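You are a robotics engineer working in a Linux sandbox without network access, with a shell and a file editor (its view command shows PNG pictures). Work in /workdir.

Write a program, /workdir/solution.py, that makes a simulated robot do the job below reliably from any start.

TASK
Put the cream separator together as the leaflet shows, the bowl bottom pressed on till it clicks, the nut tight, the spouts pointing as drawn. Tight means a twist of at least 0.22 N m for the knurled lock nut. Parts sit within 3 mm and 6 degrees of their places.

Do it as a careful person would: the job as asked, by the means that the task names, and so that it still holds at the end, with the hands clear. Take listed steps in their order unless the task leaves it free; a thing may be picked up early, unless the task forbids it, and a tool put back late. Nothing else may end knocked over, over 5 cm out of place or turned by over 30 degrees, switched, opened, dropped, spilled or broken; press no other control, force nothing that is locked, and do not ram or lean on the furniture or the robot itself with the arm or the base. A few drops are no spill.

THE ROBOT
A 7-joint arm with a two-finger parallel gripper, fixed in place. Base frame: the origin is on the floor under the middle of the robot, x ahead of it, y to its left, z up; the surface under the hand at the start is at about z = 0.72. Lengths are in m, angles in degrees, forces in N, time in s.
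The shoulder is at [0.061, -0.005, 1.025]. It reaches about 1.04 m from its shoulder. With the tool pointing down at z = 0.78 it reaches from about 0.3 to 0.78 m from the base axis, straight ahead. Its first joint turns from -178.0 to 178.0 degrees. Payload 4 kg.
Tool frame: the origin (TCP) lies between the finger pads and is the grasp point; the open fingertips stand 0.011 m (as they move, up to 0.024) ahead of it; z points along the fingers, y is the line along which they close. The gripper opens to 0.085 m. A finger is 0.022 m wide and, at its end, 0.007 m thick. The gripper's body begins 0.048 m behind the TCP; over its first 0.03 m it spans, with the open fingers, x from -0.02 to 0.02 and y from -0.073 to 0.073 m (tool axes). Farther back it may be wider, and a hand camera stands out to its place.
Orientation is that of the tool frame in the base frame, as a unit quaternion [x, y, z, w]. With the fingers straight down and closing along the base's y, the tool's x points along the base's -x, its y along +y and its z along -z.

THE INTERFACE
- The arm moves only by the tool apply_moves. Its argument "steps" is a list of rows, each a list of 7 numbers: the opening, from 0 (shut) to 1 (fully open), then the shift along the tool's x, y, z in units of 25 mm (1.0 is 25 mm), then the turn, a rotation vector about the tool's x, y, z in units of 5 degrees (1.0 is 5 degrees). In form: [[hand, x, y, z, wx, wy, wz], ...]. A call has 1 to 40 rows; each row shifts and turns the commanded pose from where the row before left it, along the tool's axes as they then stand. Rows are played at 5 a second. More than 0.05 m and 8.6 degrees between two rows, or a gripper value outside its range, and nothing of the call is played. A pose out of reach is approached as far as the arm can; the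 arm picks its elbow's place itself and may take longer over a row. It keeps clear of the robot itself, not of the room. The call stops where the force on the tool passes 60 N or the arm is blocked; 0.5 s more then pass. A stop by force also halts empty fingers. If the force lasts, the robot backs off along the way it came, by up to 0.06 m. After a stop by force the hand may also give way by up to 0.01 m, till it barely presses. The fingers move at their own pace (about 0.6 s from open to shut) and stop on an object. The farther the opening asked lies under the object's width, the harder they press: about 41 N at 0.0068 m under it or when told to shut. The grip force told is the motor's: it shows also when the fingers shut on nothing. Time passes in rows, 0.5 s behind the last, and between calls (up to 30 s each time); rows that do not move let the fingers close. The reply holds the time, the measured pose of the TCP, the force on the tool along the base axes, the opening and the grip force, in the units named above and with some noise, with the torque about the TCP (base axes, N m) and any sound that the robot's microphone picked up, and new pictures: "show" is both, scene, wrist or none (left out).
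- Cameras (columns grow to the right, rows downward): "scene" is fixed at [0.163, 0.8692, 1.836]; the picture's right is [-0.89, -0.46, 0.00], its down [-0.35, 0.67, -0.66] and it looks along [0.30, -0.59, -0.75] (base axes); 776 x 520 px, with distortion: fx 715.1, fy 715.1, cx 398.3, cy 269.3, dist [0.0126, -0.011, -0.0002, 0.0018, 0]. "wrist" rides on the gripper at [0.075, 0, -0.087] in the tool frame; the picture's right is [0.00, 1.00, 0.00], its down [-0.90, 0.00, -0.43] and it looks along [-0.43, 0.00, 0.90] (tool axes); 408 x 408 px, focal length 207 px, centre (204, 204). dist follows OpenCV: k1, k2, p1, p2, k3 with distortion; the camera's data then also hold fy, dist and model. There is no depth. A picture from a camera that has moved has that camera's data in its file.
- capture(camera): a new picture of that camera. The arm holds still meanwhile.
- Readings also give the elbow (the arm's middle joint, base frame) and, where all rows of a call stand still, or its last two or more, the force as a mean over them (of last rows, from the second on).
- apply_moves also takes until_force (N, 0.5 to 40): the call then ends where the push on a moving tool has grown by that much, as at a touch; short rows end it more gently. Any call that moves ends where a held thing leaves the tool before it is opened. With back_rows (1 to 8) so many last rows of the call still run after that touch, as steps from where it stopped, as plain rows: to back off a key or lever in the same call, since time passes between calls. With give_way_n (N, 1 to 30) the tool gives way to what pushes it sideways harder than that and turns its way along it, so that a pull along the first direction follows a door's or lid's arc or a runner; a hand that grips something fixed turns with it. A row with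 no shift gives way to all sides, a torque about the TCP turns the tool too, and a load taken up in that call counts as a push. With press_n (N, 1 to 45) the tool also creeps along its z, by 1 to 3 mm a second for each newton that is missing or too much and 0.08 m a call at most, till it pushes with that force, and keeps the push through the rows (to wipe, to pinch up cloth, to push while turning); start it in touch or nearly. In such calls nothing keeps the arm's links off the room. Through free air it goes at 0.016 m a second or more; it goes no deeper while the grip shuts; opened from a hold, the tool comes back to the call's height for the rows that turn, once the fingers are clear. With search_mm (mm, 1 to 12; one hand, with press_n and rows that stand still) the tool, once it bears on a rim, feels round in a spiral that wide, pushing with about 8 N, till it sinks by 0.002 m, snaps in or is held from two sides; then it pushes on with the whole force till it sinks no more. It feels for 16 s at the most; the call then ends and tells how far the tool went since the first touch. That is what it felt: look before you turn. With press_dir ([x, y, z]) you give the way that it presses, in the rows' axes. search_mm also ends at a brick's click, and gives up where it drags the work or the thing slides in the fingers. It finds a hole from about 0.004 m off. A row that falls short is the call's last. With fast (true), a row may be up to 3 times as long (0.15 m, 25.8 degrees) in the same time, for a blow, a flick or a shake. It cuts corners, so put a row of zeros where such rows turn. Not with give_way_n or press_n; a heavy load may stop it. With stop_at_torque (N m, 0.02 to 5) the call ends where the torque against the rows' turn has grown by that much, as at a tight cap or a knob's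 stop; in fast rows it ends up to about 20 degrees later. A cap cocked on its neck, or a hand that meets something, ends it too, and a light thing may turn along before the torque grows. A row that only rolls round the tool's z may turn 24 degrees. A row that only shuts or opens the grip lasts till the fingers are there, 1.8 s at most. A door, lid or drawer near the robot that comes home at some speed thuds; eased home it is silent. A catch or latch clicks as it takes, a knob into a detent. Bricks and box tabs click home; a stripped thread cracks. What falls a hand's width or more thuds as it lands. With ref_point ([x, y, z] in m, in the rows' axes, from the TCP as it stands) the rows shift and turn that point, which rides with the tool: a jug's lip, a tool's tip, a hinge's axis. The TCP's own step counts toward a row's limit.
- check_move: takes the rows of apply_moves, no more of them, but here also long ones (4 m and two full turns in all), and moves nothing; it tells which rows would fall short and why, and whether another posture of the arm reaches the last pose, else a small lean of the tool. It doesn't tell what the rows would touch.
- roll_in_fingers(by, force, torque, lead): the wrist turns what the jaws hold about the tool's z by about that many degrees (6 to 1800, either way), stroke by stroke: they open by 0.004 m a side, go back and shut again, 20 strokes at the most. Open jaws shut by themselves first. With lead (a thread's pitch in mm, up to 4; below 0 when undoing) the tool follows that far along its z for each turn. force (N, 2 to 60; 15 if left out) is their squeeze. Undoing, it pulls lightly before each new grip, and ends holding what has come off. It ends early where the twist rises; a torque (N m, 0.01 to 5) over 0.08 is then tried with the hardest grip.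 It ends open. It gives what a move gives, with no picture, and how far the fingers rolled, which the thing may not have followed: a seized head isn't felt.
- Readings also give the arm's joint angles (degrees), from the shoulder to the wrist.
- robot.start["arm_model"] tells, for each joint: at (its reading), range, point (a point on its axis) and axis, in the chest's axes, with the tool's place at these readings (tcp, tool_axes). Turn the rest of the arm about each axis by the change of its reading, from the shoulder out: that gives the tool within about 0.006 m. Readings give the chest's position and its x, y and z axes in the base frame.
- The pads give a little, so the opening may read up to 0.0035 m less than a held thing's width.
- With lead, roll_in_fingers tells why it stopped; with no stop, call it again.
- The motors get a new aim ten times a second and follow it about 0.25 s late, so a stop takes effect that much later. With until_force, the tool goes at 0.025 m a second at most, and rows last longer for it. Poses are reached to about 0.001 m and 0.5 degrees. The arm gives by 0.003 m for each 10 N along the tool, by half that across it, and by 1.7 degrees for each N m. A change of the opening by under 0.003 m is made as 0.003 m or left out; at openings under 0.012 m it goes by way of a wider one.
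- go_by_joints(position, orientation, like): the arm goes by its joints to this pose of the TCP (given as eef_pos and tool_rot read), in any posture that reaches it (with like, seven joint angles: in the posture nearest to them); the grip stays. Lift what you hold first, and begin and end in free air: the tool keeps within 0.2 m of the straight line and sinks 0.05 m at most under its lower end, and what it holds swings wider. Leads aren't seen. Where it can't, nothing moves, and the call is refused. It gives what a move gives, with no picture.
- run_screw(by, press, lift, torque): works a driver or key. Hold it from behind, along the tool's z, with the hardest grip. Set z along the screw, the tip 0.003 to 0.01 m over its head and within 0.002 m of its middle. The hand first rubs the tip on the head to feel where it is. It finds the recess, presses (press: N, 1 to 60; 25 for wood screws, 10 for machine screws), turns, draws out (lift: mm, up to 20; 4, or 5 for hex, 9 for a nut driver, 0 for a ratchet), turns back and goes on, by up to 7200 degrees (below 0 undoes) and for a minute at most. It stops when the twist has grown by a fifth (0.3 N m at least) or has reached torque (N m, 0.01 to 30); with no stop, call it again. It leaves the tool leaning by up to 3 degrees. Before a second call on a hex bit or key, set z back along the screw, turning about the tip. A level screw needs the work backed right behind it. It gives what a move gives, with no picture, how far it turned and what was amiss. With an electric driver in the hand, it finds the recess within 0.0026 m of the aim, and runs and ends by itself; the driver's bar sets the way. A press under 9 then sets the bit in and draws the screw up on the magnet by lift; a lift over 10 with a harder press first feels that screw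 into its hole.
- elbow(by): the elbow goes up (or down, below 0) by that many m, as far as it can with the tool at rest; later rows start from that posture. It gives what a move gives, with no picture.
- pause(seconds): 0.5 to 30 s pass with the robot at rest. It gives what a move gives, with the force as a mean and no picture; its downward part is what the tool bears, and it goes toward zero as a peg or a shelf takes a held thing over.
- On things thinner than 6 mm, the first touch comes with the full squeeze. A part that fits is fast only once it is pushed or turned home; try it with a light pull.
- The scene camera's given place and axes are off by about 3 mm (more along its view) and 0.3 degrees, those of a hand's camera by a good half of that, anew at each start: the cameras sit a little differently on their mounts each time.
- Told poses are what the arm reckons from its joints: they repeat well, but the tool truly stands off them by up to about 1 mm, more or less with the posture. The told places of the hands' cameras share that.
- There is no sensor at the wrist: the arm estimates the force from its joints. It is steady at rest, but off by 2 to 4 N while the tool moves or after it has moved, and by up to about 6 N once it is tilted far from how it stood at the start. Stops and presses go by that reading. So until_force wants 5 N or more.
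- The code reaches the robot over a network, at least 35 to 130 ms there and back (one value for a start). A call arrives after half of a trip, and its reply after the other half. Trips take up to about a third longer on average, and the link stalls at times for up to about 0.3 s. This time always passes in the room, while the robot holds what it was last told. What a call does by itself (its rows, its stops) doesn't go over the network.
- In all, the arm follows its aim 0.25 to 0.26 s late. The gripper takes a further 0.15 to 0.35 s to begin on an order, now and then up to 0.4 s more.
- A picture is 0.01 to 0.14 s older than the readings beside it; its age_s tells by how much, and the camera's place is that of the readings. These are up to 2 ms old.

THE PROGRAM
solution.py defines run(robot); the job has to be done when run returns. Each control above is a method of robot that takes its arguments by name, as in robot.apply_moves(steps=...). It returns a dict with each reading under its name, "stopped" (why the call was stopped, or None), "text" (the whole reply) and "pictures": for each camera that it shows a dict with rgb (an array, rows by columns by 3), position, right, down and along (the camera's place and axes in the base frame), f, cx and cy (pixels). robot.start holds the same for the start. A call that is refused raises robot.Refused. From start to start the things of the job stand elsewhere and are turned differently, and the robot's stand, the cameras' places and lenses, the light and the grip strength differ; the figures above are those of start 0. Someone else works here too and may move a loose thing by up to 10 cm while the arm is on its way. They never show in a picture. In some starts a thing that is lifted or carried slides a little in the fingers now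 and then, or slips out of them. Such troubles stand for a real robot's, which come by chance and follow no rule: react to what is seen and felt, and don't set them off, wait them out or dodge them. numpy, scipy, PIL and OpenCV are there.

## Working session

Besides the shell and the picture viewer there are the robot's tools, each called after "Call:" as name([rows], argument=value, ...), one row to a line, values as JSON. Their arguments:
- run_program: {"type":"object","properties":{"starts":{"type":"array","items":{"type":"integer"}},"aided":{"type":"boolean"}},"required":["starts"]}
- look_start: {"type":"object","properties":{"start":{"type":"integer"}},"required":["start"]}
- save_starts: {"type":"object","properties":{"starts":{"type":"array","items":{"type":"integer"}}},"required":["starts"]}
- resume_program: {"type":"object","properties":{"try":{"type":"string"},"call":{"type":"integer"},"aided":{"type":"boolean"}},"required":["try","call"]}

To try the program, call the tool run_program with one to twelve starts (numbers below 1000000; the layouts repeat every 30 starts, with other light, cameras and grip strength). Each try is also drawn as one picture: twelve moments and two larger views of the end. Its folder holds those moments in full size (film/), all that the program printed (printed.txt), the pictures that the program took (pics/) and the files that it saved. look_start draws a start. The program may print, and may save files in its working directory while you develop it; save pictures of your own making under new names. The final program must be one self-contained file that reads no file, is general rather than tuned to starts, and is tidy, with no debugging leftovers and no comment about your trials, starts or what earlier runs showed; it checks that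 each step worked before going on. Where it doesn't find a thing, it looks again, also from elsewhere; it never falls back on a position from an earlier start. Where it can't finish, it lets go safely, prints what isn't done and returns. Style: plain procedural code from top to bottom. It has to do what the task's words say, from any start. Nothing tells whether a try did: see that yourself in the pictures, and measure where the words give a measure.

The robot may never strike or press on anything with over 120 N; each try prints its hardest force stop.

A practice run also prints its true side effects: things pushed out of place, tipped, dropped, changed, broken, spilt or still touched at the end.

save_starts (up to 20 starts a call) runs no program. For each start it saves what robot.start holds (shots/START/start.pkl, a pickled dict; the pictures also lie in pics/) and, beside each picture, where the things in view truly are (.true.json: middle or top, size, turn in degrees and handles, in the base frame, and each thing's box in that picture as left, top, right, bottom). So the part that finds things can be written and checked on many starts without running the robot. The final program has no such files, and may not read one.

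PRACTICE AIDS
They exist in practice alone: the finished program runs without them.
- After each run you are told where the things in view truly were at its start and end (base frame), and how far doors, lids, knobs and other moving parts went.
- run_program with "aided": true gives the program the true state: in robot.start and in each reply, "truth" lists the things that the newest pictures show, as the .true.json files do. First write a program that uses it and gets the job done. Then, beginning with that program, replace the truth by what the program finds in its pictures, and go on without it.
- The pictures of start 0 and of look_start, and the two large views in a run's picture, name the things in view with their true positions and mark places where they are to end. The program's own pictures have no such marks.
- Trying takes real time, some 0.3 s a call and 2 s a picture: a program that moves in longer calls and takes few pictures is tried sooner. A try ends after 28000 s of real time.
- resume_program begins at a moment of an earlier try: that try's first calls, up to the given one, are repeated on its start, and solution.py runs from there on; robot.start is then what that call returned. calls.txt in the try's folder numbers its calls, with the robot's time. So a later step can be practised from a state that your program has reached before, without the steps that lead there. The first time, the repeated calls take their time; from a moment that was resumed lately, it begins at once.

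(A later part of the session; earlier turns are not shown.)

```bash
cd /workdir/dev; cat src/i_steps.py
```

```text
def gripping():
    """Whether something keeps the jaws from shutting as far as they are told to."""
    return STATE["reading"]["width"] > STATE["opening"] * SPAN + 0.0013


def open_for(grip):
    set_opening((grip["width"] + grip["play"]) * MM)


def let_go():
    STATE["held"]["frame"] = tool() @ STATE["grip"]
    open_for(STATE["jaws"])
    STATE["held"] = None


def hand_for(frame):
    return frame @ inverse(STATE["grip"])


def grasp(thing):
    """Looks closely at the part and grips it; tells what went wrong, or None."""
    name, views = thing["name"], []
    for extra, shift, tilt in ((0.06, 2.5, 5), (0, 1, 3)):
        grip, hold = plan_grip(thing, STATE["survey"] + views)
        if grip is None:
            return "there is no way to grip it"
        open_for(grip)
        target = thing["frame"] @ hold
        way = approach(thing["frame"], target)
        sunk = extent(name, thing["frame"])[1] - apply(target, fingertips(grip))[:, 2].min()
        near = (max(sunk, 0) + 0.012) / way[2]
        above = in_reach(shifted(target, way * (near + extra)))
        close_by = views and above is not None and np.allclose(tool()[:3, :3], above[:3, :3], atol=0.4)
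        trouble = move(above) if close_by and apart(tool(), above) < 0.05 else travel(above)
        if trouble:
            return trouble
        views.append(look())
        if not refit_lying(thing, views[-1:], shift, tilt) or not refit_lying(thing, views, 1, 2):
            return "it is not where it was"
    target = thing["frame"] @ hold
    thing["tried"].append(target)
    above = shifted(target, way * (near - 0.007))
    move(above)
    if move(target, 0.005, until_force=7) and (tool() - target)[:3, 3] @ way > 0.0035:
        move(above)
        return "the fingers met something"
    set_opening((grip["width"] - SQUEEZE) * MM)
    if not gripping():
        open_for(grip)
        move(above)
        return "the fingers missed it"
    STATE.update(held=thing, jaws=grip, grip=inverse(tool()) @ thing["frame"])
    return None


def lift(thing):
    """Lifts the gripped part clear and measures it in the hand; tells what went wrong, or None."""
    way = thing["frame"][:3, 2] if lean(thing["frame"]) < 25 else UP
    if move(shifted(tool(), way * 0.03), 0.008, until_force=20):
        let_go()
        return "it did not come along"
    return back_off() or (None if gripping() and refit_held(look()) else "it is not in the hand")


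def set_down(thing):
    """Lets go of the held part on a free stretch of the table; tells what is to be done about it."""
    plan = plan_setting_down(thing, STATE["jaws"], inverse(STATE["grip"]))
    trouble = travel(shifted(hand_for(plan[1]), UP * 0.06)) if plan else "there is no place to set it down"
    if trouble:
        return trouble
    move(hand_for(plan[1]), 0.005, until_force=7)
    let_go()
    return "it was set down to be taken anew"


def carry_over_seat(thing):
    """Brings the held part beside its seat and measures both; tells what went wrong, or None."""
    name = thing["name"]
    for found_anew in (False, True):
        plan = plan_seating(thing, STATE["jaws"], inverse(STATE["grip"]))
        if plan is None:
            return set_down(thing)
        seat = plan[1]
        STATE["turn"] = pose(axes=rot_z(heading(seat) - heading(seat_of(thing))))
        aside = (seat - hand_for(seat) @ STATE["eye"])[:3, 3] * [1, 1, 0]
        hover = shifted(at_height(seat, tower_top() + 0.035), aside / np.linalg.norm(aside) * max(PARTS[name]["radius"], 0.025))
        trouble = travel(in_reach(hand_for(hover)))
        if trouble:
            return trouble
        view = look()
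        if not gripping() or not refit_held(view):
            return "it is not in the hand"
        if refit_support(thing_named(SEATS[name]["on"]), view) or found_anew:
            return None
        if not find_tower():
            return "the separator was not found"


def lower(thing):
    """Lowers the held part into its seat by feel; tells what went wrong, or None."""
    name = thing["name"]
    seat = seat_of(thing) @ STATE["turn"]
    mouth = TABLE + SEATS[name]["mouth"] * MM
    trouble = move(hand_for(at_height(seat, tower_top() + 0.016)))
    if trouble or not gripping() or not refit_held(look()):
        return trouble or "it is not in the hand"
    tips = apply(inverse(STATE["grip"]), fingertips(STATE["jaws"]))[:, 2].min()
    lowest = seat[2, 3] + SEATS[name].get("floor", -100) * MM - tips
    end = max(lowest, seat[2, 3] - 0.006)
    stages = [(height, 0.005) for height in (tower_top() + 0.008, mouth + 0.003) if height > end] + [(end, 0.002)]
    STATE["sounds"] = ""
    touched = any(move(hand_for(at_height(seat, height)), pace, until_force=7) for height, pace in stages)
    for _ in range(2):
        if not gripping():
            return "it is not in the hand"
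        if (tool() @ STATE["grip"])[2, 3] < max(lowest, seat[2, 3]) + 0.003:
            return None if touched or name != "bowl bottom" else "there is nothing under it"
        feel("apply_moves", steps=still(10), press_n=10, search_mm=3, press_dir=list(tool()[:3, :3].T @ -UP))
        move(at_height(STATE["aim"], hand_for(at_height(seat, end))[2, 3]), 0.002, until_force=7)
    return "it did not go into its seat"


def press_home(bowl):
    """Presses the held bowl bottom on till it clicks; tells what went wrong, or None."""
    for deeper in (0, 0, 0.003):
        feel("apply_moves", steps=still(12), press_n=45, press_dir=list(tool()[:3, :3].T @ -UP))
        if deeper:
            rise(-deeper, 0.001)
        if "snap" in STATE["sounds"] or "click" in STATE["sounds"]:
            bowl["fast"] = True
            return None
    return "it did not click"


def put(thing):
    """Takes the part unless it is held, seats it and lets go of it; tells what went wrong, or None."""
    trouble = None if STATE["held"] else grasp(thing) or lift(thing)
    trouble = trouble or carry_over_seat(thing) or lower(thing)
    trouble = trouble or (press_home(thing) if thing["name"] == "bowl bottom" else None)
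    if not trouble:
        let_go()
    return trouble


def check(thing, seat):
    """Takes the hand away and looks, from all sides if in doubt, whether the part sits in this seat."""
    top = max(tower_top(), seat[2, 3] + PARTS[thing["name"]]["height"])
    rise(0.03, 0.01)
    rise(max(top + 0.04 - tool()[2, 3], 0.005))
    seated = sits_at(thing, seat, [look()]) or sits_at(thing, seat, look_around(seat[:3, 3], top + 0.04))
    return None if seated else "it does not sit right"


def centre(ring):
    """Pinches the seated ring flush with the rim of the bowl bottom, both ways; tells what went wrong, or None."""
    seat, width = seat_of(ring), 2 * PARTS["bowl bottom"]["radius"] + 0.5 * MM
    place = seat[:3, 3] + UP * (fingertip(width) - 0.5 * MM)
    back_off()
    set_opening(width + 0.015)
    trouble = travel(hand_over(place + UP * 0.06, 0, -45))
    if trouble:
        return trouble
    move(hand_over(place + UP * 0.012, 0, -45), 0.01, until_force=7)
    for turn in (-45, 45):
        move(hand_over(place, 0, turn), 0.003, until_force=7)
        set_opening(width)
        set_opening(width + 0.015)
    return check(ring, seat)


def tighten(nut):
    """Screws down the nut that sits on its thread; tells what went wrong, or None."""
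    grip, seat = GRIPS[nut["name"]][0], shifted(seat_of(nut), -UP * NUT_TRAVEL * MM)
    place = seat[:3, 3] + UP * (0.0055 + fingertip(grip["width"] * MM))
    open_for(grip)
    trouble = travel(hand_over(place + UP * 0.035))
    if trouble:
        return trouble
    move(hand_over(place), 0.005, until_force=7)
    if nut["fast"]:
        feel("roll_in_fingers", by=-400, force=40, lead=-NUT_PITCH)
    for _ in range(5):
        move(pose(place, rot_z(heading(tool() @ DOWN))) @ DOWN, 0.005)
        stopped = feel("roll_in_fingers", by=900, force=15, torque=NUT_TWIST, lead=NUT_PITCH)["stopped"]
        if stopped and "torque" in stopped:
            nut["fast"] = True
            return check(nut, seat)
    nut.update(frame=turned_over(nut["name"], seat), seated=False, fast=False)
    back_off()
    return grasp(nut) or lift(nut) or "its thread did not take, so it is tried the other way up"


def find_nose(spout):
    """Measures which way the seated spout points."""
    name, frame = spout["name"], spout["frame"]
    over = apply(frame, np.array([0.06, 0, PARTS[name]["height"] + 0.07])) - rot_z(bearing(frame))[:, 0] * 0.06
    turned, clear = turned_to_mark(name, frame, look_from(over, 10), cover_for(spout))
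    if clear < SEEN:
        turned, clear = turned_to_mark(name, frame, look_around(over, over[2]), cover_for(spout))
    if clear >= SEEN:
        spout["frame"] = pose(frame[:3, 3], rot_z(heading(turned)))
    return clear >= SEEN


def align(thing):
    """Moves a wide part in its seat till it is on the axis and points as drawn; tells what went wrong, or None."""
    seat, bowl = seat_of(thing), thing_named("bowl bottom")["frame"]
    for slack in np.array([1.7, 2.0, 2.3, 2.6, 3.0]) * MM:
        if "points" in SEATS[thing["name"]] and not find_nose(thing):
            return "its nose was not seen"
        frame = thing["frame"]
        if abs(wrap(heading(frame) - heading(seat))) < 2.5 and min(apart(frame, seat), apart(frame, bowl)) < slack:
            return None
        trouble = grasp(thing)
        if trouble:
            return trouble
        off = wrap(heading(thing["frame"]) - heading(seat))
        for turn in np.linspace(off, 0, int(abs(off) / 8) + 2):
            move(hand_for(seat @ pose(UP * MM, rot_z(turn))), 0.003, until_force=10)
        move(hand_for(shifted(seat, -UP * MM)), 0.002, until_force=7)
        let_go()
        trouble = check(thing, seat)
        if trouble:
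            return trouble
    return "it does not stay in line"


def one_go(thing):
    """Does all that is still to do for this part; tells what went wrong, or None."""
    name, trouble = thing["name"], None
    if name == "rubber ring":
        near = not STATE["held"] and np.linalg.norm((thing["frame"] - seat_of(thing))[:3, 3]) < 0.009
        return (None if near else put(thing)) or centre(thing)
    if not thing["seated"] and not thing["fast"]:
        trouble = put(thing) or check(thing, seat_of(thing))
    if name == "bowl bottom" and thing["fast"]:
        thing["frame"] = seat_of(thing) if trouble else thing["frame"]
        return None
    if name == "lock nut":
        return trouble or tighten(thing)
    return trouble or (align(thing) if PARTS[name]["radius"] > 0.05 else None)


def mount(thing):
    """Brings the part to its place, starting over after a mishap; tells why it could not, or None."""
    trouble = "it was not found" if thing["frame"] is None else None
    for _ in range(16):
        held_before = STATE["held"]
        if trouble and not held_before and not thing["fast"] and not find_again(thing):
            return "it was not found"
        trouble = one_go(thing)
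        if trouble is None:
            thing["done"] = True
            return None
        print(f"{thing['name']}: {trouble}")
        if STATE["held"] and not gripping():
            let_go()
            thing["frame"] = at_height(thing["frame"], TABLE)
        back_off()
        if STATE["held"] and held_before:
            set_down(thing)
            back_off()
    return trouble


def withdraw():
    """Sets down what the hand still holds, and takes the hand away from the work."""
    if STATE["held"]:
        set_down(STATE["held"])
    if STATE["held"]:
        move(at_height(tool(), TABLE), 0.005, until_force=7)
        let_go()
    back_off()
    travel(in_reach(hand_over(tool()[:3, 3] + rot_z(bearing(tool())) @ [-0.15, 0, 0])))


def run(robot):
    prepare_parts()
    things = [dict(name=name, frame=None, seated=False, fast=False, done=name == "base", tried=[])
              for name in ["base"] + ORDER]
    STATE.update(robot=robot, reading=robot.start, things=things, racks=[], mount=np.eye(4), leaflet=None,
                 held=None, opening=1.0, sounds="")
    STATE["aim"] = tool()
    trouble = survey()
    for thing in things[1:]:
        trouble = trouble or mount(thing)
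    withdraw()
    left = [thing["name"] for thing in things if not thing["done"]]
    print(f"Not done: {', '.join(left)} ({trouble})." if trouble else "The separator is put together.")
```

```bash
cd /workdir/dev; cat src/b_shapes.py src/g_plan.py
```

```text
# The parts, in mm from the middle of their feet. "solid" is the cross-section (radius, height),
# "rims" are circular edges (radius, height), "walls" are cylinders (radius, from, to), "lines"
# are straight edges, "tints" are circles (radius, height) of a known colour, and a "mark" is a
# coloured stretch that tells how a part is turned. Some parts start on a "rack" of that height,
# and all are first looked for where they "rest" between two heights.
PARTS = {
    "base": dict(
        solid=[(0, 0), (56, 0), (51.5, 78), (43.2, 78), (43.2, 86), (4.3, 86), (4.3, 99), (3, 100), (0, 100)],
        rims=[(51.6, 77.8), (43.2, 85.8), (43.3, 78), (3.2, 100), (4.6, 86.2)], walls=[(4.3, 87, 98)],
        lines=[((-66, -74, 7), (66, -74, 7)), ((-66, 74, 7), (66, 74, 7)),
               ((-66, -74, 7), (-66, 74, 7)), ((66, -74, 7), (66, 74, 7))],
        tints=[(37, 86, "red"), (47, 78, "red")], mark=((61, -22, 47), (61, 22, 47), "black"), rests=(0, 0)),
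    "bowl bottom": dict(
        solid=[(0, 0), (28, 0), (31, 9.3), (14.5, 20.4), (7.7, 20.4), (7.7, 71), (6.5, 72), (3.5, 72), (3.5, 40),
               (0, 40)],
        rims=[(31.1, 9.3), (14.6, 20.4), (3.5, 71.8), (6.6, 71.8)], walls=[(7.7, 22, 70)],
        tints=[(22, 16, "steel"), (1.5, 72, "dark")], rests=(0, 7)),
    "rubber ring": dict(
        solid=[(26.3, 1), (28.4, 0), (30.5, 1), (30.5, 3), (28.4, 4), (26.3, 3)],
        rims=[(30.6, 1.8), (26, 2)],
        tints=[(28.4, 3, "rubber"), (20, 3, "green")], rack=15, rests=(15, 15)),
    "cone disc": dict(
        solid=[(8.4, 8.5), (25, 0), (25, 2), (8.4, 10.5)],
        rims=[(25.1, 0.9), (8.4, 10.3)],
        tints=[(17, 6, "steel"), (2, 14, "green")], rack=18, rests=(18, 18)),
    "top disc": dict(
        solid=[(8.2, 8.5), (25, 0), (25, 2), (11.3, 10), (11.3, 21.4), (8.2, 21.4)],
        rims=[(25.1, 1.6), (8, 21.4), (11.4, 21.4)], walls=[(11.3, 12, 20)],
        tints=[(18, 6, "white")], rack=18, rests=(0, 18)),
    "bowl hood": dict(
        solid=[(27, 0), (30, 0), (30, 25.3), (15.6, 40), (15.6, 45.6), (11.3, 45.6), (11.3, 37), (27, 24)],
        rims=[(30.1, 25.2), (11.2, 45.6), (15.6, 45.4), (30, 0), (27, 0.5)], walls=[(30, 1, 24)],
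        tints=[(22, 34, "steel"), (5, 46, "dark")], rests=(0, 7)),
    "lock nut": dict(
        solid=[(8.3, 0), (16, 0), (16, 10), (15.5, 12), (8.2, 12)],
        rims=[(15.5, 11.8), (8, 11.9), (16, 1.1), (8.3, 0.3)], walls=[(16.1, 1, 10)],
        tints=[(11.5, 12, "brass"), (3, 12, "dark")], rests=(0, 7)),
    "skim milk spout": dict(
        solid=[(44, 0), (47.7, 0), (47.7, 54), (55, 54), (55, 77), (51.5, 77), (51.5, 59), (38, 59),
               (27, 73.2), (23.2, 73.2), (35, 56), (44, 56)],
        rims=[(55.2, 76.7), (51.4, 76.4), (23.2, 73), (27.2, 73.2), (47.7, 0), (54.8, 54.5)],
        walls=[(55, 55, 76), (47.7, 1, 52)],
        lines=[((57, -13, 70), (121, -9, 58)), ((57, 13, 70), (121, 9, 58))],
        tints=[(44, 60, "blue"), (32, 67, "blue")], mark=((66, 0, 66), (114, 0, 58), "blue"), rests=(0, 7)),
    "cream spout": dict(
        solid=[(46, 0), (50, 0), (50, 5), (55, 5), (55, 29), (51.5, 29), (51.5, 10), (35.7, 10), (23.2, 23.2),
               (19.2, 23.2), (33, 7), (46, 7)],
        rims=[(55.3, 29), (51.3, 28.6), (19.1, 23), (23.4, 23.2), (35.7, 10), (54.5, 5.6)], walls=[(55.1, 6, 28)],
        lines=[((57, -10, 22), (121, -6, 10)), ((57, 10, 22), (121, 6, 10))],
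        tints=[(29, 17, "yellow")], mark=((66, 0, 19), (114, 0, 10), "yellow"), rests=(0, 7)),
    "float chamber": dict(
        solid=[(2.5, 0), (50, 0), (50, 6), (55, 6), (55, 35), (51.5, 35), (51.5, 10), (33, 10), (33, 15),
               (30, 15), (30, 10), (2.5, 10)],
        rims=[(55.3, 35), (51.3, 34.4), (2.6, 9.9), (33, 15.3), (55, 6.4)], walls=[(55.1, 7, 34)],
        tints=[(15, 10, "steel")], rests=(0, 7)),
    "float": dict(
        solid=[(0, 0), (28, 0), (28, 14), (8, 15), (8, 17), (0, 17)],
        rims=[(27.8, 13.8), (8, 16), (27.6, 1.2)], walls=[(27.9, 2, 13)],
        tints=[(18, 15, "orange"), (4, 17, "orange")], rests=(0, 7)),
    "milk tank": dict(
        solid=[(5.5, 0), (50, 0), (50, 5), (58, 6), (74, 22), (80.5, 82), (76.8, 82), (70, 24), (55, 9), (11, 9),
               (8.5, 20.5), (5.5, 20.5)],
        rims=[(81, 82), (76.4, 82), (5.5, 20.5)],
        tints=[(35, 9, "steel"), (2, 20.5, "dark")], rests=(0, 7)),
    "tap pin": dict(
        solid=[(0, 0), (4, 0), (4, 13), (9.6, 13), (9.6, 16), (4, 21), (4, 79), (9.6, 80), (9.6, 97), (0, 97)],
        rims=[(9.6, 95.5), (9.4, 79.5), (9.8, 15)], walls=[(9.6, 81, 94), (4, 22, 78)],
        tints=[(5, 97, "black"), (2, 60, "black"), (2, 35, "black")], rack=8, rests=(6, 9)),
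    "peg": dict(solid=[(0, 0), (12, 0), (12, 32), (0, 32)], rims=[(12, 32)]),
    "rails": dict(solid=[(0, 0), (38, 0), (38, 15), (0, 15)], rims=[(38, 15)]),
    "finger pads": dict(
        solid=[(0, 0)], rims=[],
        lines=[((x, side * y, z), (u, side * v, w)) for side in (-1, 1) for x, y, z, u, v, w in (
            (-11, 42.8, 5, -11, 42.8, -21), (-10, 41.3, 7, 11, 40.9, 7),
            (11.3, 41, 7, 11.3, 50, 7), (11, 44, 7, 11, 44, -24))]),
}

# The parts in the order of the leaflet.
ORDER = ["bowl bottom", "rubber ring"] + 6 * ["cone disc"] + [
    "top disc", "bowl hood", "lock nut", "skim milk spout", "cream spout", "float chamber", "float",
    "milk tank", "tap pin"]

# The room that a part takes, as upright cylinders (offset along x, radius, from, to), where one is too coarse.
BULK = {
    "base": [(0, 57, 0, 86), (0, 5, 0, 100), (0, 90, 0, 9), (40, 38, 0, 50)],
    "bowl bottom": [(0, 31, 0, 20), (0, 8, 0, 72)],
    "top disc": [(0, 25, 0, 8), (0, 12, 0, 22)],
    "bowl hood": [(0, 30, 0, 30), (0, 18, 0, 46)],
    "skim milk spout": [(0, 56, 0, 77), (66, 14, 54, 72), (88, 14, 52, 68), (110, 14, 48, 64)],
    "cream spout": [(0, 56, 0, 29), (66, 12, 6, 24), (88, 12, 4, 20), (110, 14, 0, 16)],
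}

# How the parts are held, in mm and the best way first: by a stretch of that "width", across the middle or
# on a "wall" of that radius, at the height "waist" and with the fingertips "depth" beyond it. The jaws open
# by "play", and the hand may lean from the part's axis by "slant" degrees.
GRIPS = {
    "bowl bottom": [dict(width=15.4, waist=waist, depth=depth, play=14, slant=120)
                    for waist, depth in ((34, 12), (45, 5))],
    "rubber ring": [dict(width=6, wall=28.4, waist=2, depth=depth, play=7, slant=30) for depth in (4.5, 1.2, -0.6)],
    "cone disc": [dict(width=50, waist=1, depth=depth, play=10, slant=180) for depth in (8, 4, 0.4, -1.5)],
    "top disc": [dict(width=22, waist=17, depth=5, play=14, slant=30),
                 dict(width=50, waist=1, depth=5, play=10, slant=180)],
    "bowl hood": [dict(width=60, waist=16, depth=depth, play=10, slant=180) for depth in (8, 2)],
    "lock nut": [dict(width=32, waist=6, depth=depth, play=10, slant=180) for depth in (3.5, 0, -2)],
    "skim milk spout": [dict(width=4, wall=53, waist=70, depth=8, play=10, slant=45)],
    "cream spout": [dict(width=4, wall=53, waist=22, depth=9, play=10, slant=45)],
    "float chamber": [dict(width=4, wall=53, waist=26, depth=11, play=12, slant=45)],
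    "float": [dict(width=56, waist=9, depth=depth, play=9, slant=180) for depth in (6, 1.5)],
    "milk tank": [dict(width=5, wall=78, waist=70, depth=12, play=16, slant=45)],
    "tap pin": [dict(width=width, waist=waist, depth=depth, play=play, slant=120)
                for width, waist, depth, play in ((19, 87, 9, 14), (19, 87, 4, 14), (19, 87, 2, 6), (8, 30, 4, 14))],
}
SQUEEZE = 9                                     # the jaws shut by so many mm under the width

# Where the parts go: the part that takes them, the height of their feet over the table in mm when they
# are seated and when they begin to fit closely, how far over the seat the fingertips have to stay
# ("floor"), which way they point from the base's front, and how far the hand may lean, if not 30 degrees.
SEATS = {
    "bowl bottom": dict(on="base", height=87.7, mouth=100),
    "rubber ring": dict(on="bowl bottom", height=96.5, mouth=121, floor=23),
    "cone disc": dict(on="bowl bottom", height=100, mouth=152, floor=2),
    "top disc": dict(on="bowl bottom", height=120.6, mouth=152),
    "bowl hood": dict(on="bowl bottom", height=100.3, mouth=123),
    "lock nut": dict(on="bowl hood", height=157, mouth=160),
    "skim milk spout": dict(on="bowl hood", height=78, mouth=90, points=-90),
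    "cream spout": dict(on="skim milk spout", height=147.7, mouth=155, points=0),
    "float chamber": dict(on="cream spout", height=170, mouth=177),
    "float": dict(on="float chamber", height=179.8, mouth=186, floor=7.2),
    "milk tank": dict(on="float chamber", height=199.5, mouth=205),
    "tap pin": dict(on="milk tank", height=207, mouth=220, slant=75),
}
DISC_STEP = 3.45                                # by so many mm each cone disc sits over the one before
NUT_TRAVEL, NUT_PITCH = 11, 2                   # mm that the nut goes down its thread, in all and with each turn
NUT_TWIST = 0.35                                # N m

# Ranges of log(red / green), log(blue / green) and log(brightness).
TINTS = dict(
    black=((-0.3, -0.2, -9), (0.3, 0.5, -0.7)), dark=((-9, -9, -9), (9, 9, -0.6)),
    blue=((-2, 0.25, -9), (-0.35, 1, 1)), brass=((0.05, -2, -1.4), (0.5, -0.75, 1)),
    green=((-0.7, -0.2, -1.5), (-0.1, 0.05, 1)), orange=((0.18, -1.5, -0.4), (0.7, -0.25, 1)),
    red=((0.3, -0.15, -1.3), (1.4, 0.15, 1)), rubber=((0.22, -0.35, -1), (0.9, 0, 1)),
    steel=((-0.12, -0.08, -1.2), (0.08, 0.08, 1)), white=((-0.07, -0.07, -0.3), (0.07, 0.07, 1)),
    yellow=((0, -1.6, -9), (0.35, -0.35, 1)))

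# The leaflet: its width, and how far back and up its upper edge lies from the lower one.
SHEET = (0.42, 0.177, 0.238)
def thing_named(name):
    return next(thing for thing in STATE["things"] if thing["name"] == name)


def tower():
    """The base and the parts that are on it."""
    return [thing for thing in STATE["things"] if thing["done"]]


def tower_top():
    return max(thing["frame"][2, 3] + PARTS[thing["name"]]["height"] for thing in tower())


def seat_of(thing):
    """Where the part belongs: on the part that takes it and, within their play, on the separator's axis."""
    seat = SEATS[thing["name"]]
    place, bowl = thing_named(seat["on"])["frame"][:2, 3], thing_named("bowl bottom")
    if bowl["done"]:
        drift = bowl["frame"][:2, 3] - place
        place = place + drift * (1 if seat["on"] == "bowl hood" else MM / max(np.linalg.norm(drift), MM))
    discs = sum(other["name"] == thing["name"] and other is not thing for other in tower())
    return pose([*place, TABLE + (seat["height"] + discs * DISC_STEP) * MM],
                rot_z(heading(thing_named("base")["frame"]) + seat.get("points", 0)))


def on_tower(thing):
    return apart(thing["frame"], thing_named("base")["frame"]) < 0.03 and thing["frame"][2, 3] > TABLE + 0.06


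def holds(frame, grip, tilt, side):
    """Poses of the tool, in the frame of a part that lies so, that grip it at this tilt from all around."""
    waist = np.array([0, side * grip.get("wall", 0), grip["waist"]]) * MM
    found = []
    for turn in range(0, 360, 10):
        hold = pose(axes=rot_z(turn)) @ pose(waist, rot([0, -np.radians(tilt), 0])) @ DOWN
        lower_corner = -np.clip(14 * (frame @ hold)[2, 0], -5, 5)
        found.append(hold @ pose(-np.array([lower_corner, 0, fingertip(grip["width"] * MM) / MM - grip["depth"]]) * MM))
    return np.array(found)


def approach(frame, target):
    """The direction from which the tool comes to this pose to grip a part that lies so."""
    way = frame[:3, 2] if lean(frame) < 25 else UP - target[:3, 2]
    return way / np.linalg.norm(way)


def crowding(gap):
    """The cost of passing things this closely."""
    return np.where(gap < 0.001, 55 - 4 * gap / MM, 6 * np.maximum(1 - gap / 0.02, 0) ** 2)


def twisting(tools):
    """The cost of turning the camera away from the hand's outer side."""
    return np.array([(wrap(heading(at @ DOWN) - bearing(at)) / 100) ** 2 for at in tools])


def clearance_at_tower(tools, width, thing):
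    """The room for the hand at the separator, which only its fingers may come close to."""
    balls = hand_balls(width)
    body = clearance(tools, balls[balls[:, 3] > 0.02], [thing])
    return np.where(body < 0.001, body, clearance(tools, balls, tower() + [thing]))


def plan_seating(thing, grip, hold):
    """How to turn the seat's frame for a part held in this way: the cost and the part's pose, or None."""
    seat = seat_of(thing)
    slant = lean(hold @ DOWN)
    if slant > SEATS[thing["name"]].get("slant", 30) + 12:
        return None
    over = max(tower_top() - seat[2, 3], 0) + 0.035
    turns = [0] if "points" in SEATS[thing["name"]] else np.arange(0, 360, 15) + bearing(seat) - heading(seat)
    frames = np.array([seat @ pose(axes=rot_z(turn)) for turn in turns])
    tools = frames @ hold
    costs = crowding(clearance_at_tower(tools, grip["width"] * MM, thing)) + twisting(tools) + slant / 10
    for i in np.argsort(costs):
        if costs[i] < 55 and reachable([tools[i], shifted(tools[i], UP * over)]):
            return costs[i], frames[i]
    return None


def plan_setting_down(thing, grip, hold):
    """Where to let go of a part held in this way, in the open and if possible so that it comes to stand upright.

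    Gives the cost and the part's pose, or None.
    """
    name = thing["name"]
    balls = np.vstack([hand_balls((grip["width"] + grip["play"]) * MM), part_balls(name, inverse(hold))])
    spots = apply(STATE["table"], np.array([(x, y, 0.02) for x in np.arange(-0.2, 0.16, 0.05)
                                            for y in np.arange(-0.45, 0.46, 0.05)]))
    room = room_around(np.stack([spots, spots + UP * 0.2], 1), np.array([0, 0.04]), [thing])
    spot_costs = 8 * np.exp((PARTS[name]["radius"] - room) / 0.04)
    spot_costs += 4 * np.linalg.norm(spots - thing["frame"][:3, 3], axis=1)
    spot_costs += 20 * np.maximum(np.linalg.norm((spots - SHOULDER)[:, :2], axis=1) - 0.62, 0)
    tilts = [(12 + abs(tilt) / 6, side * tilt) for tilt in (0, 20, 40, 52, 64) for side in (1, -1)][1:]
    if name in ("lock nut", "bowl hood") and lean(thing["frame"]) > 120:
        tilts += [(20, 90), (20, -90)]
    postures = [(cost, rot(hold[:3, 1] * np.radians(tilt))) for cost, tilt in tilts]
    frames, costs = [], []
    for cost, axes in postures + [(42, thing["frame"][:3, :3])]:
        heights = apply(pose(axes=axes) @ hold, balls[:, :3])[:, 2] - balls[:, 3] - 0.006 * (balls[:, 3] > 0.01)
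        drop = extent(name, pose(axes=axes))[0] - heights.min()
        for i in np.argsort(spot_costs)[:16] if drop < 0.04 and lean(pose(axes=axes) @ hold @ DOWN) < 80 else []:
            frames += [pose([*spots[i, :2], TABLE + TRAY - heights.min()], rot_z(turn) @ axes) for turn in range(0, 360, 20)]
            costs += 18 * [cost + drop / 0.004 + spot_costs[i]]
    if not frames:
        return None
    tools = np.array(frames) @ hold
    costs = costs + crowding(clearance(tools, balls, [thing])) + twisting(tools)
    for i in np.argsort(costs)[:300]:
        if costs[i] < 55 and reachable([tools[i], shifted(tools[i], UP * 0.06)]):
            return costs[i], frames[i]
    return None


def fingertips(grip):
    """The corners of the area in the tool frame that the fingertips sweep as they take this grip."""
    return np.array([(x, side * y * MM, fingertip(grip["width"] * MM)) for x in (-0.0112, 0.0112) for side in (-1, 1)
                     for y in (grip["width"] / 2, (grip["width"] + grip["play"]) / 2 + 9)])


def ground_gap(thing, tools, corners, views):
    """How far these corners of the tool stay over the table, or over a mat where the views show no wood."""
    points = np.vstack([apply(at, corners) for at in tools])
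    spots = np.c_[points[:, :2], np.full(len(points), TABLE + TRAY)]
    votes = np.zeros(len(points))
    for view in views if points[:, 2].min() < TABLE + TRAY + 0.003 else []:
        free = in_sight(view, spots) & ~behind_part(thing["name"], thing["frame"], spots, camera(view)[:3, 3])
        colours = sample(view["rgb"], project(view, spots)[None])[0] + 0.02
        votes += free * np.sign(colours[:, 0] / colours[:, 1] - 1.04)
    return (points[:, 2] - TABLE - TRAY * (votes <= 0)).reshape(len(tools), -1).min(1)


def cost_of_taking(thing, grip, tools, views):
    """What speaks against gripping the part with the tool at each of these poses."""
    width = (grip["width"] + grip["play"]) * MM
    racks = [rack for rack in STATE["racks"] if apart(rack["frame"], thing["frame"]) < 0.007]
    gaps = []
    for back in (0, 0.03, 0.06):
        poses = [shifted(at, approach(thing["frame"], at) * back) for at in tools]
        gaps.append(clearance_at_tower(poses, width, thing) if on_tower(thing) else
                    clearance(poses, hand_balls(width), [thing] + racks))
    costs = crowding(np.min(gaps, 0)) + crowding(8 * ground_gap(thing, tools, fingertips(grip), views))
    costs += twisting(tools) + [lean(at @ DOWN) / 10 for at in tools]
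    if any(rack["name"] == "rails" for rack in racks):
        costs += 60 * (tools[:, :3, 1] @ STATE["table"][:3, 1]) ** 2
    for tried in thing["tried"]:
        costs += 4 * np.maximum(tools[:, :3, 0] @ tried[:3, 0], 0) ** 8
    return costs


def plan_grip(thing, views):
    """The grip, and the tool's pose in the part's frame, that suit best both taking the part and placing it."""
    frame = thing["frame"]
    options = []
    for rank, grip in enumerate(GRIPS[thing["name"]]):
        for tilt in (0, 10, 20, 30, -15, -30, *range(45, 181, 15), *range(-45, -180, -15)):
            near_enough = abs(tilt) <= grip["slant"] and abs(abs(tilt) - lean(frame)) < 72
            for side in ((1, -1) if "wall" in grip else (1,)) if near_enough else ():
                around = holds(frame, grip, tilt, side)
                costs = cost_of_taking(thing, grip, frame @ around, views) + 2 * rank
                options += [(cost, grip, hold, (rank, tilt, side)) for cost, hold in zip(costs, around)]
    least, best, ends = 75, (None, None), {}
    for cost, grip, hold, kind in sorted(options, key=lambda option: option[0]):
        target = frame @ hold
        if cost + ends.get(kind, 0) < least and reachable([target, shifted(target, approach(frame, target) * 0.07)]):
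            end = plan_seating(thing, grip, hold) or plan_setting_down(thing, grip, hold) or [99]
            if "mark" not in PARTS[thing["name"]] or end[0] == 99:
                ends[kind] = end[0]
            if cost + end[0] < least:
                least, best = cost + end[0], (grip, hold)
    return best
```

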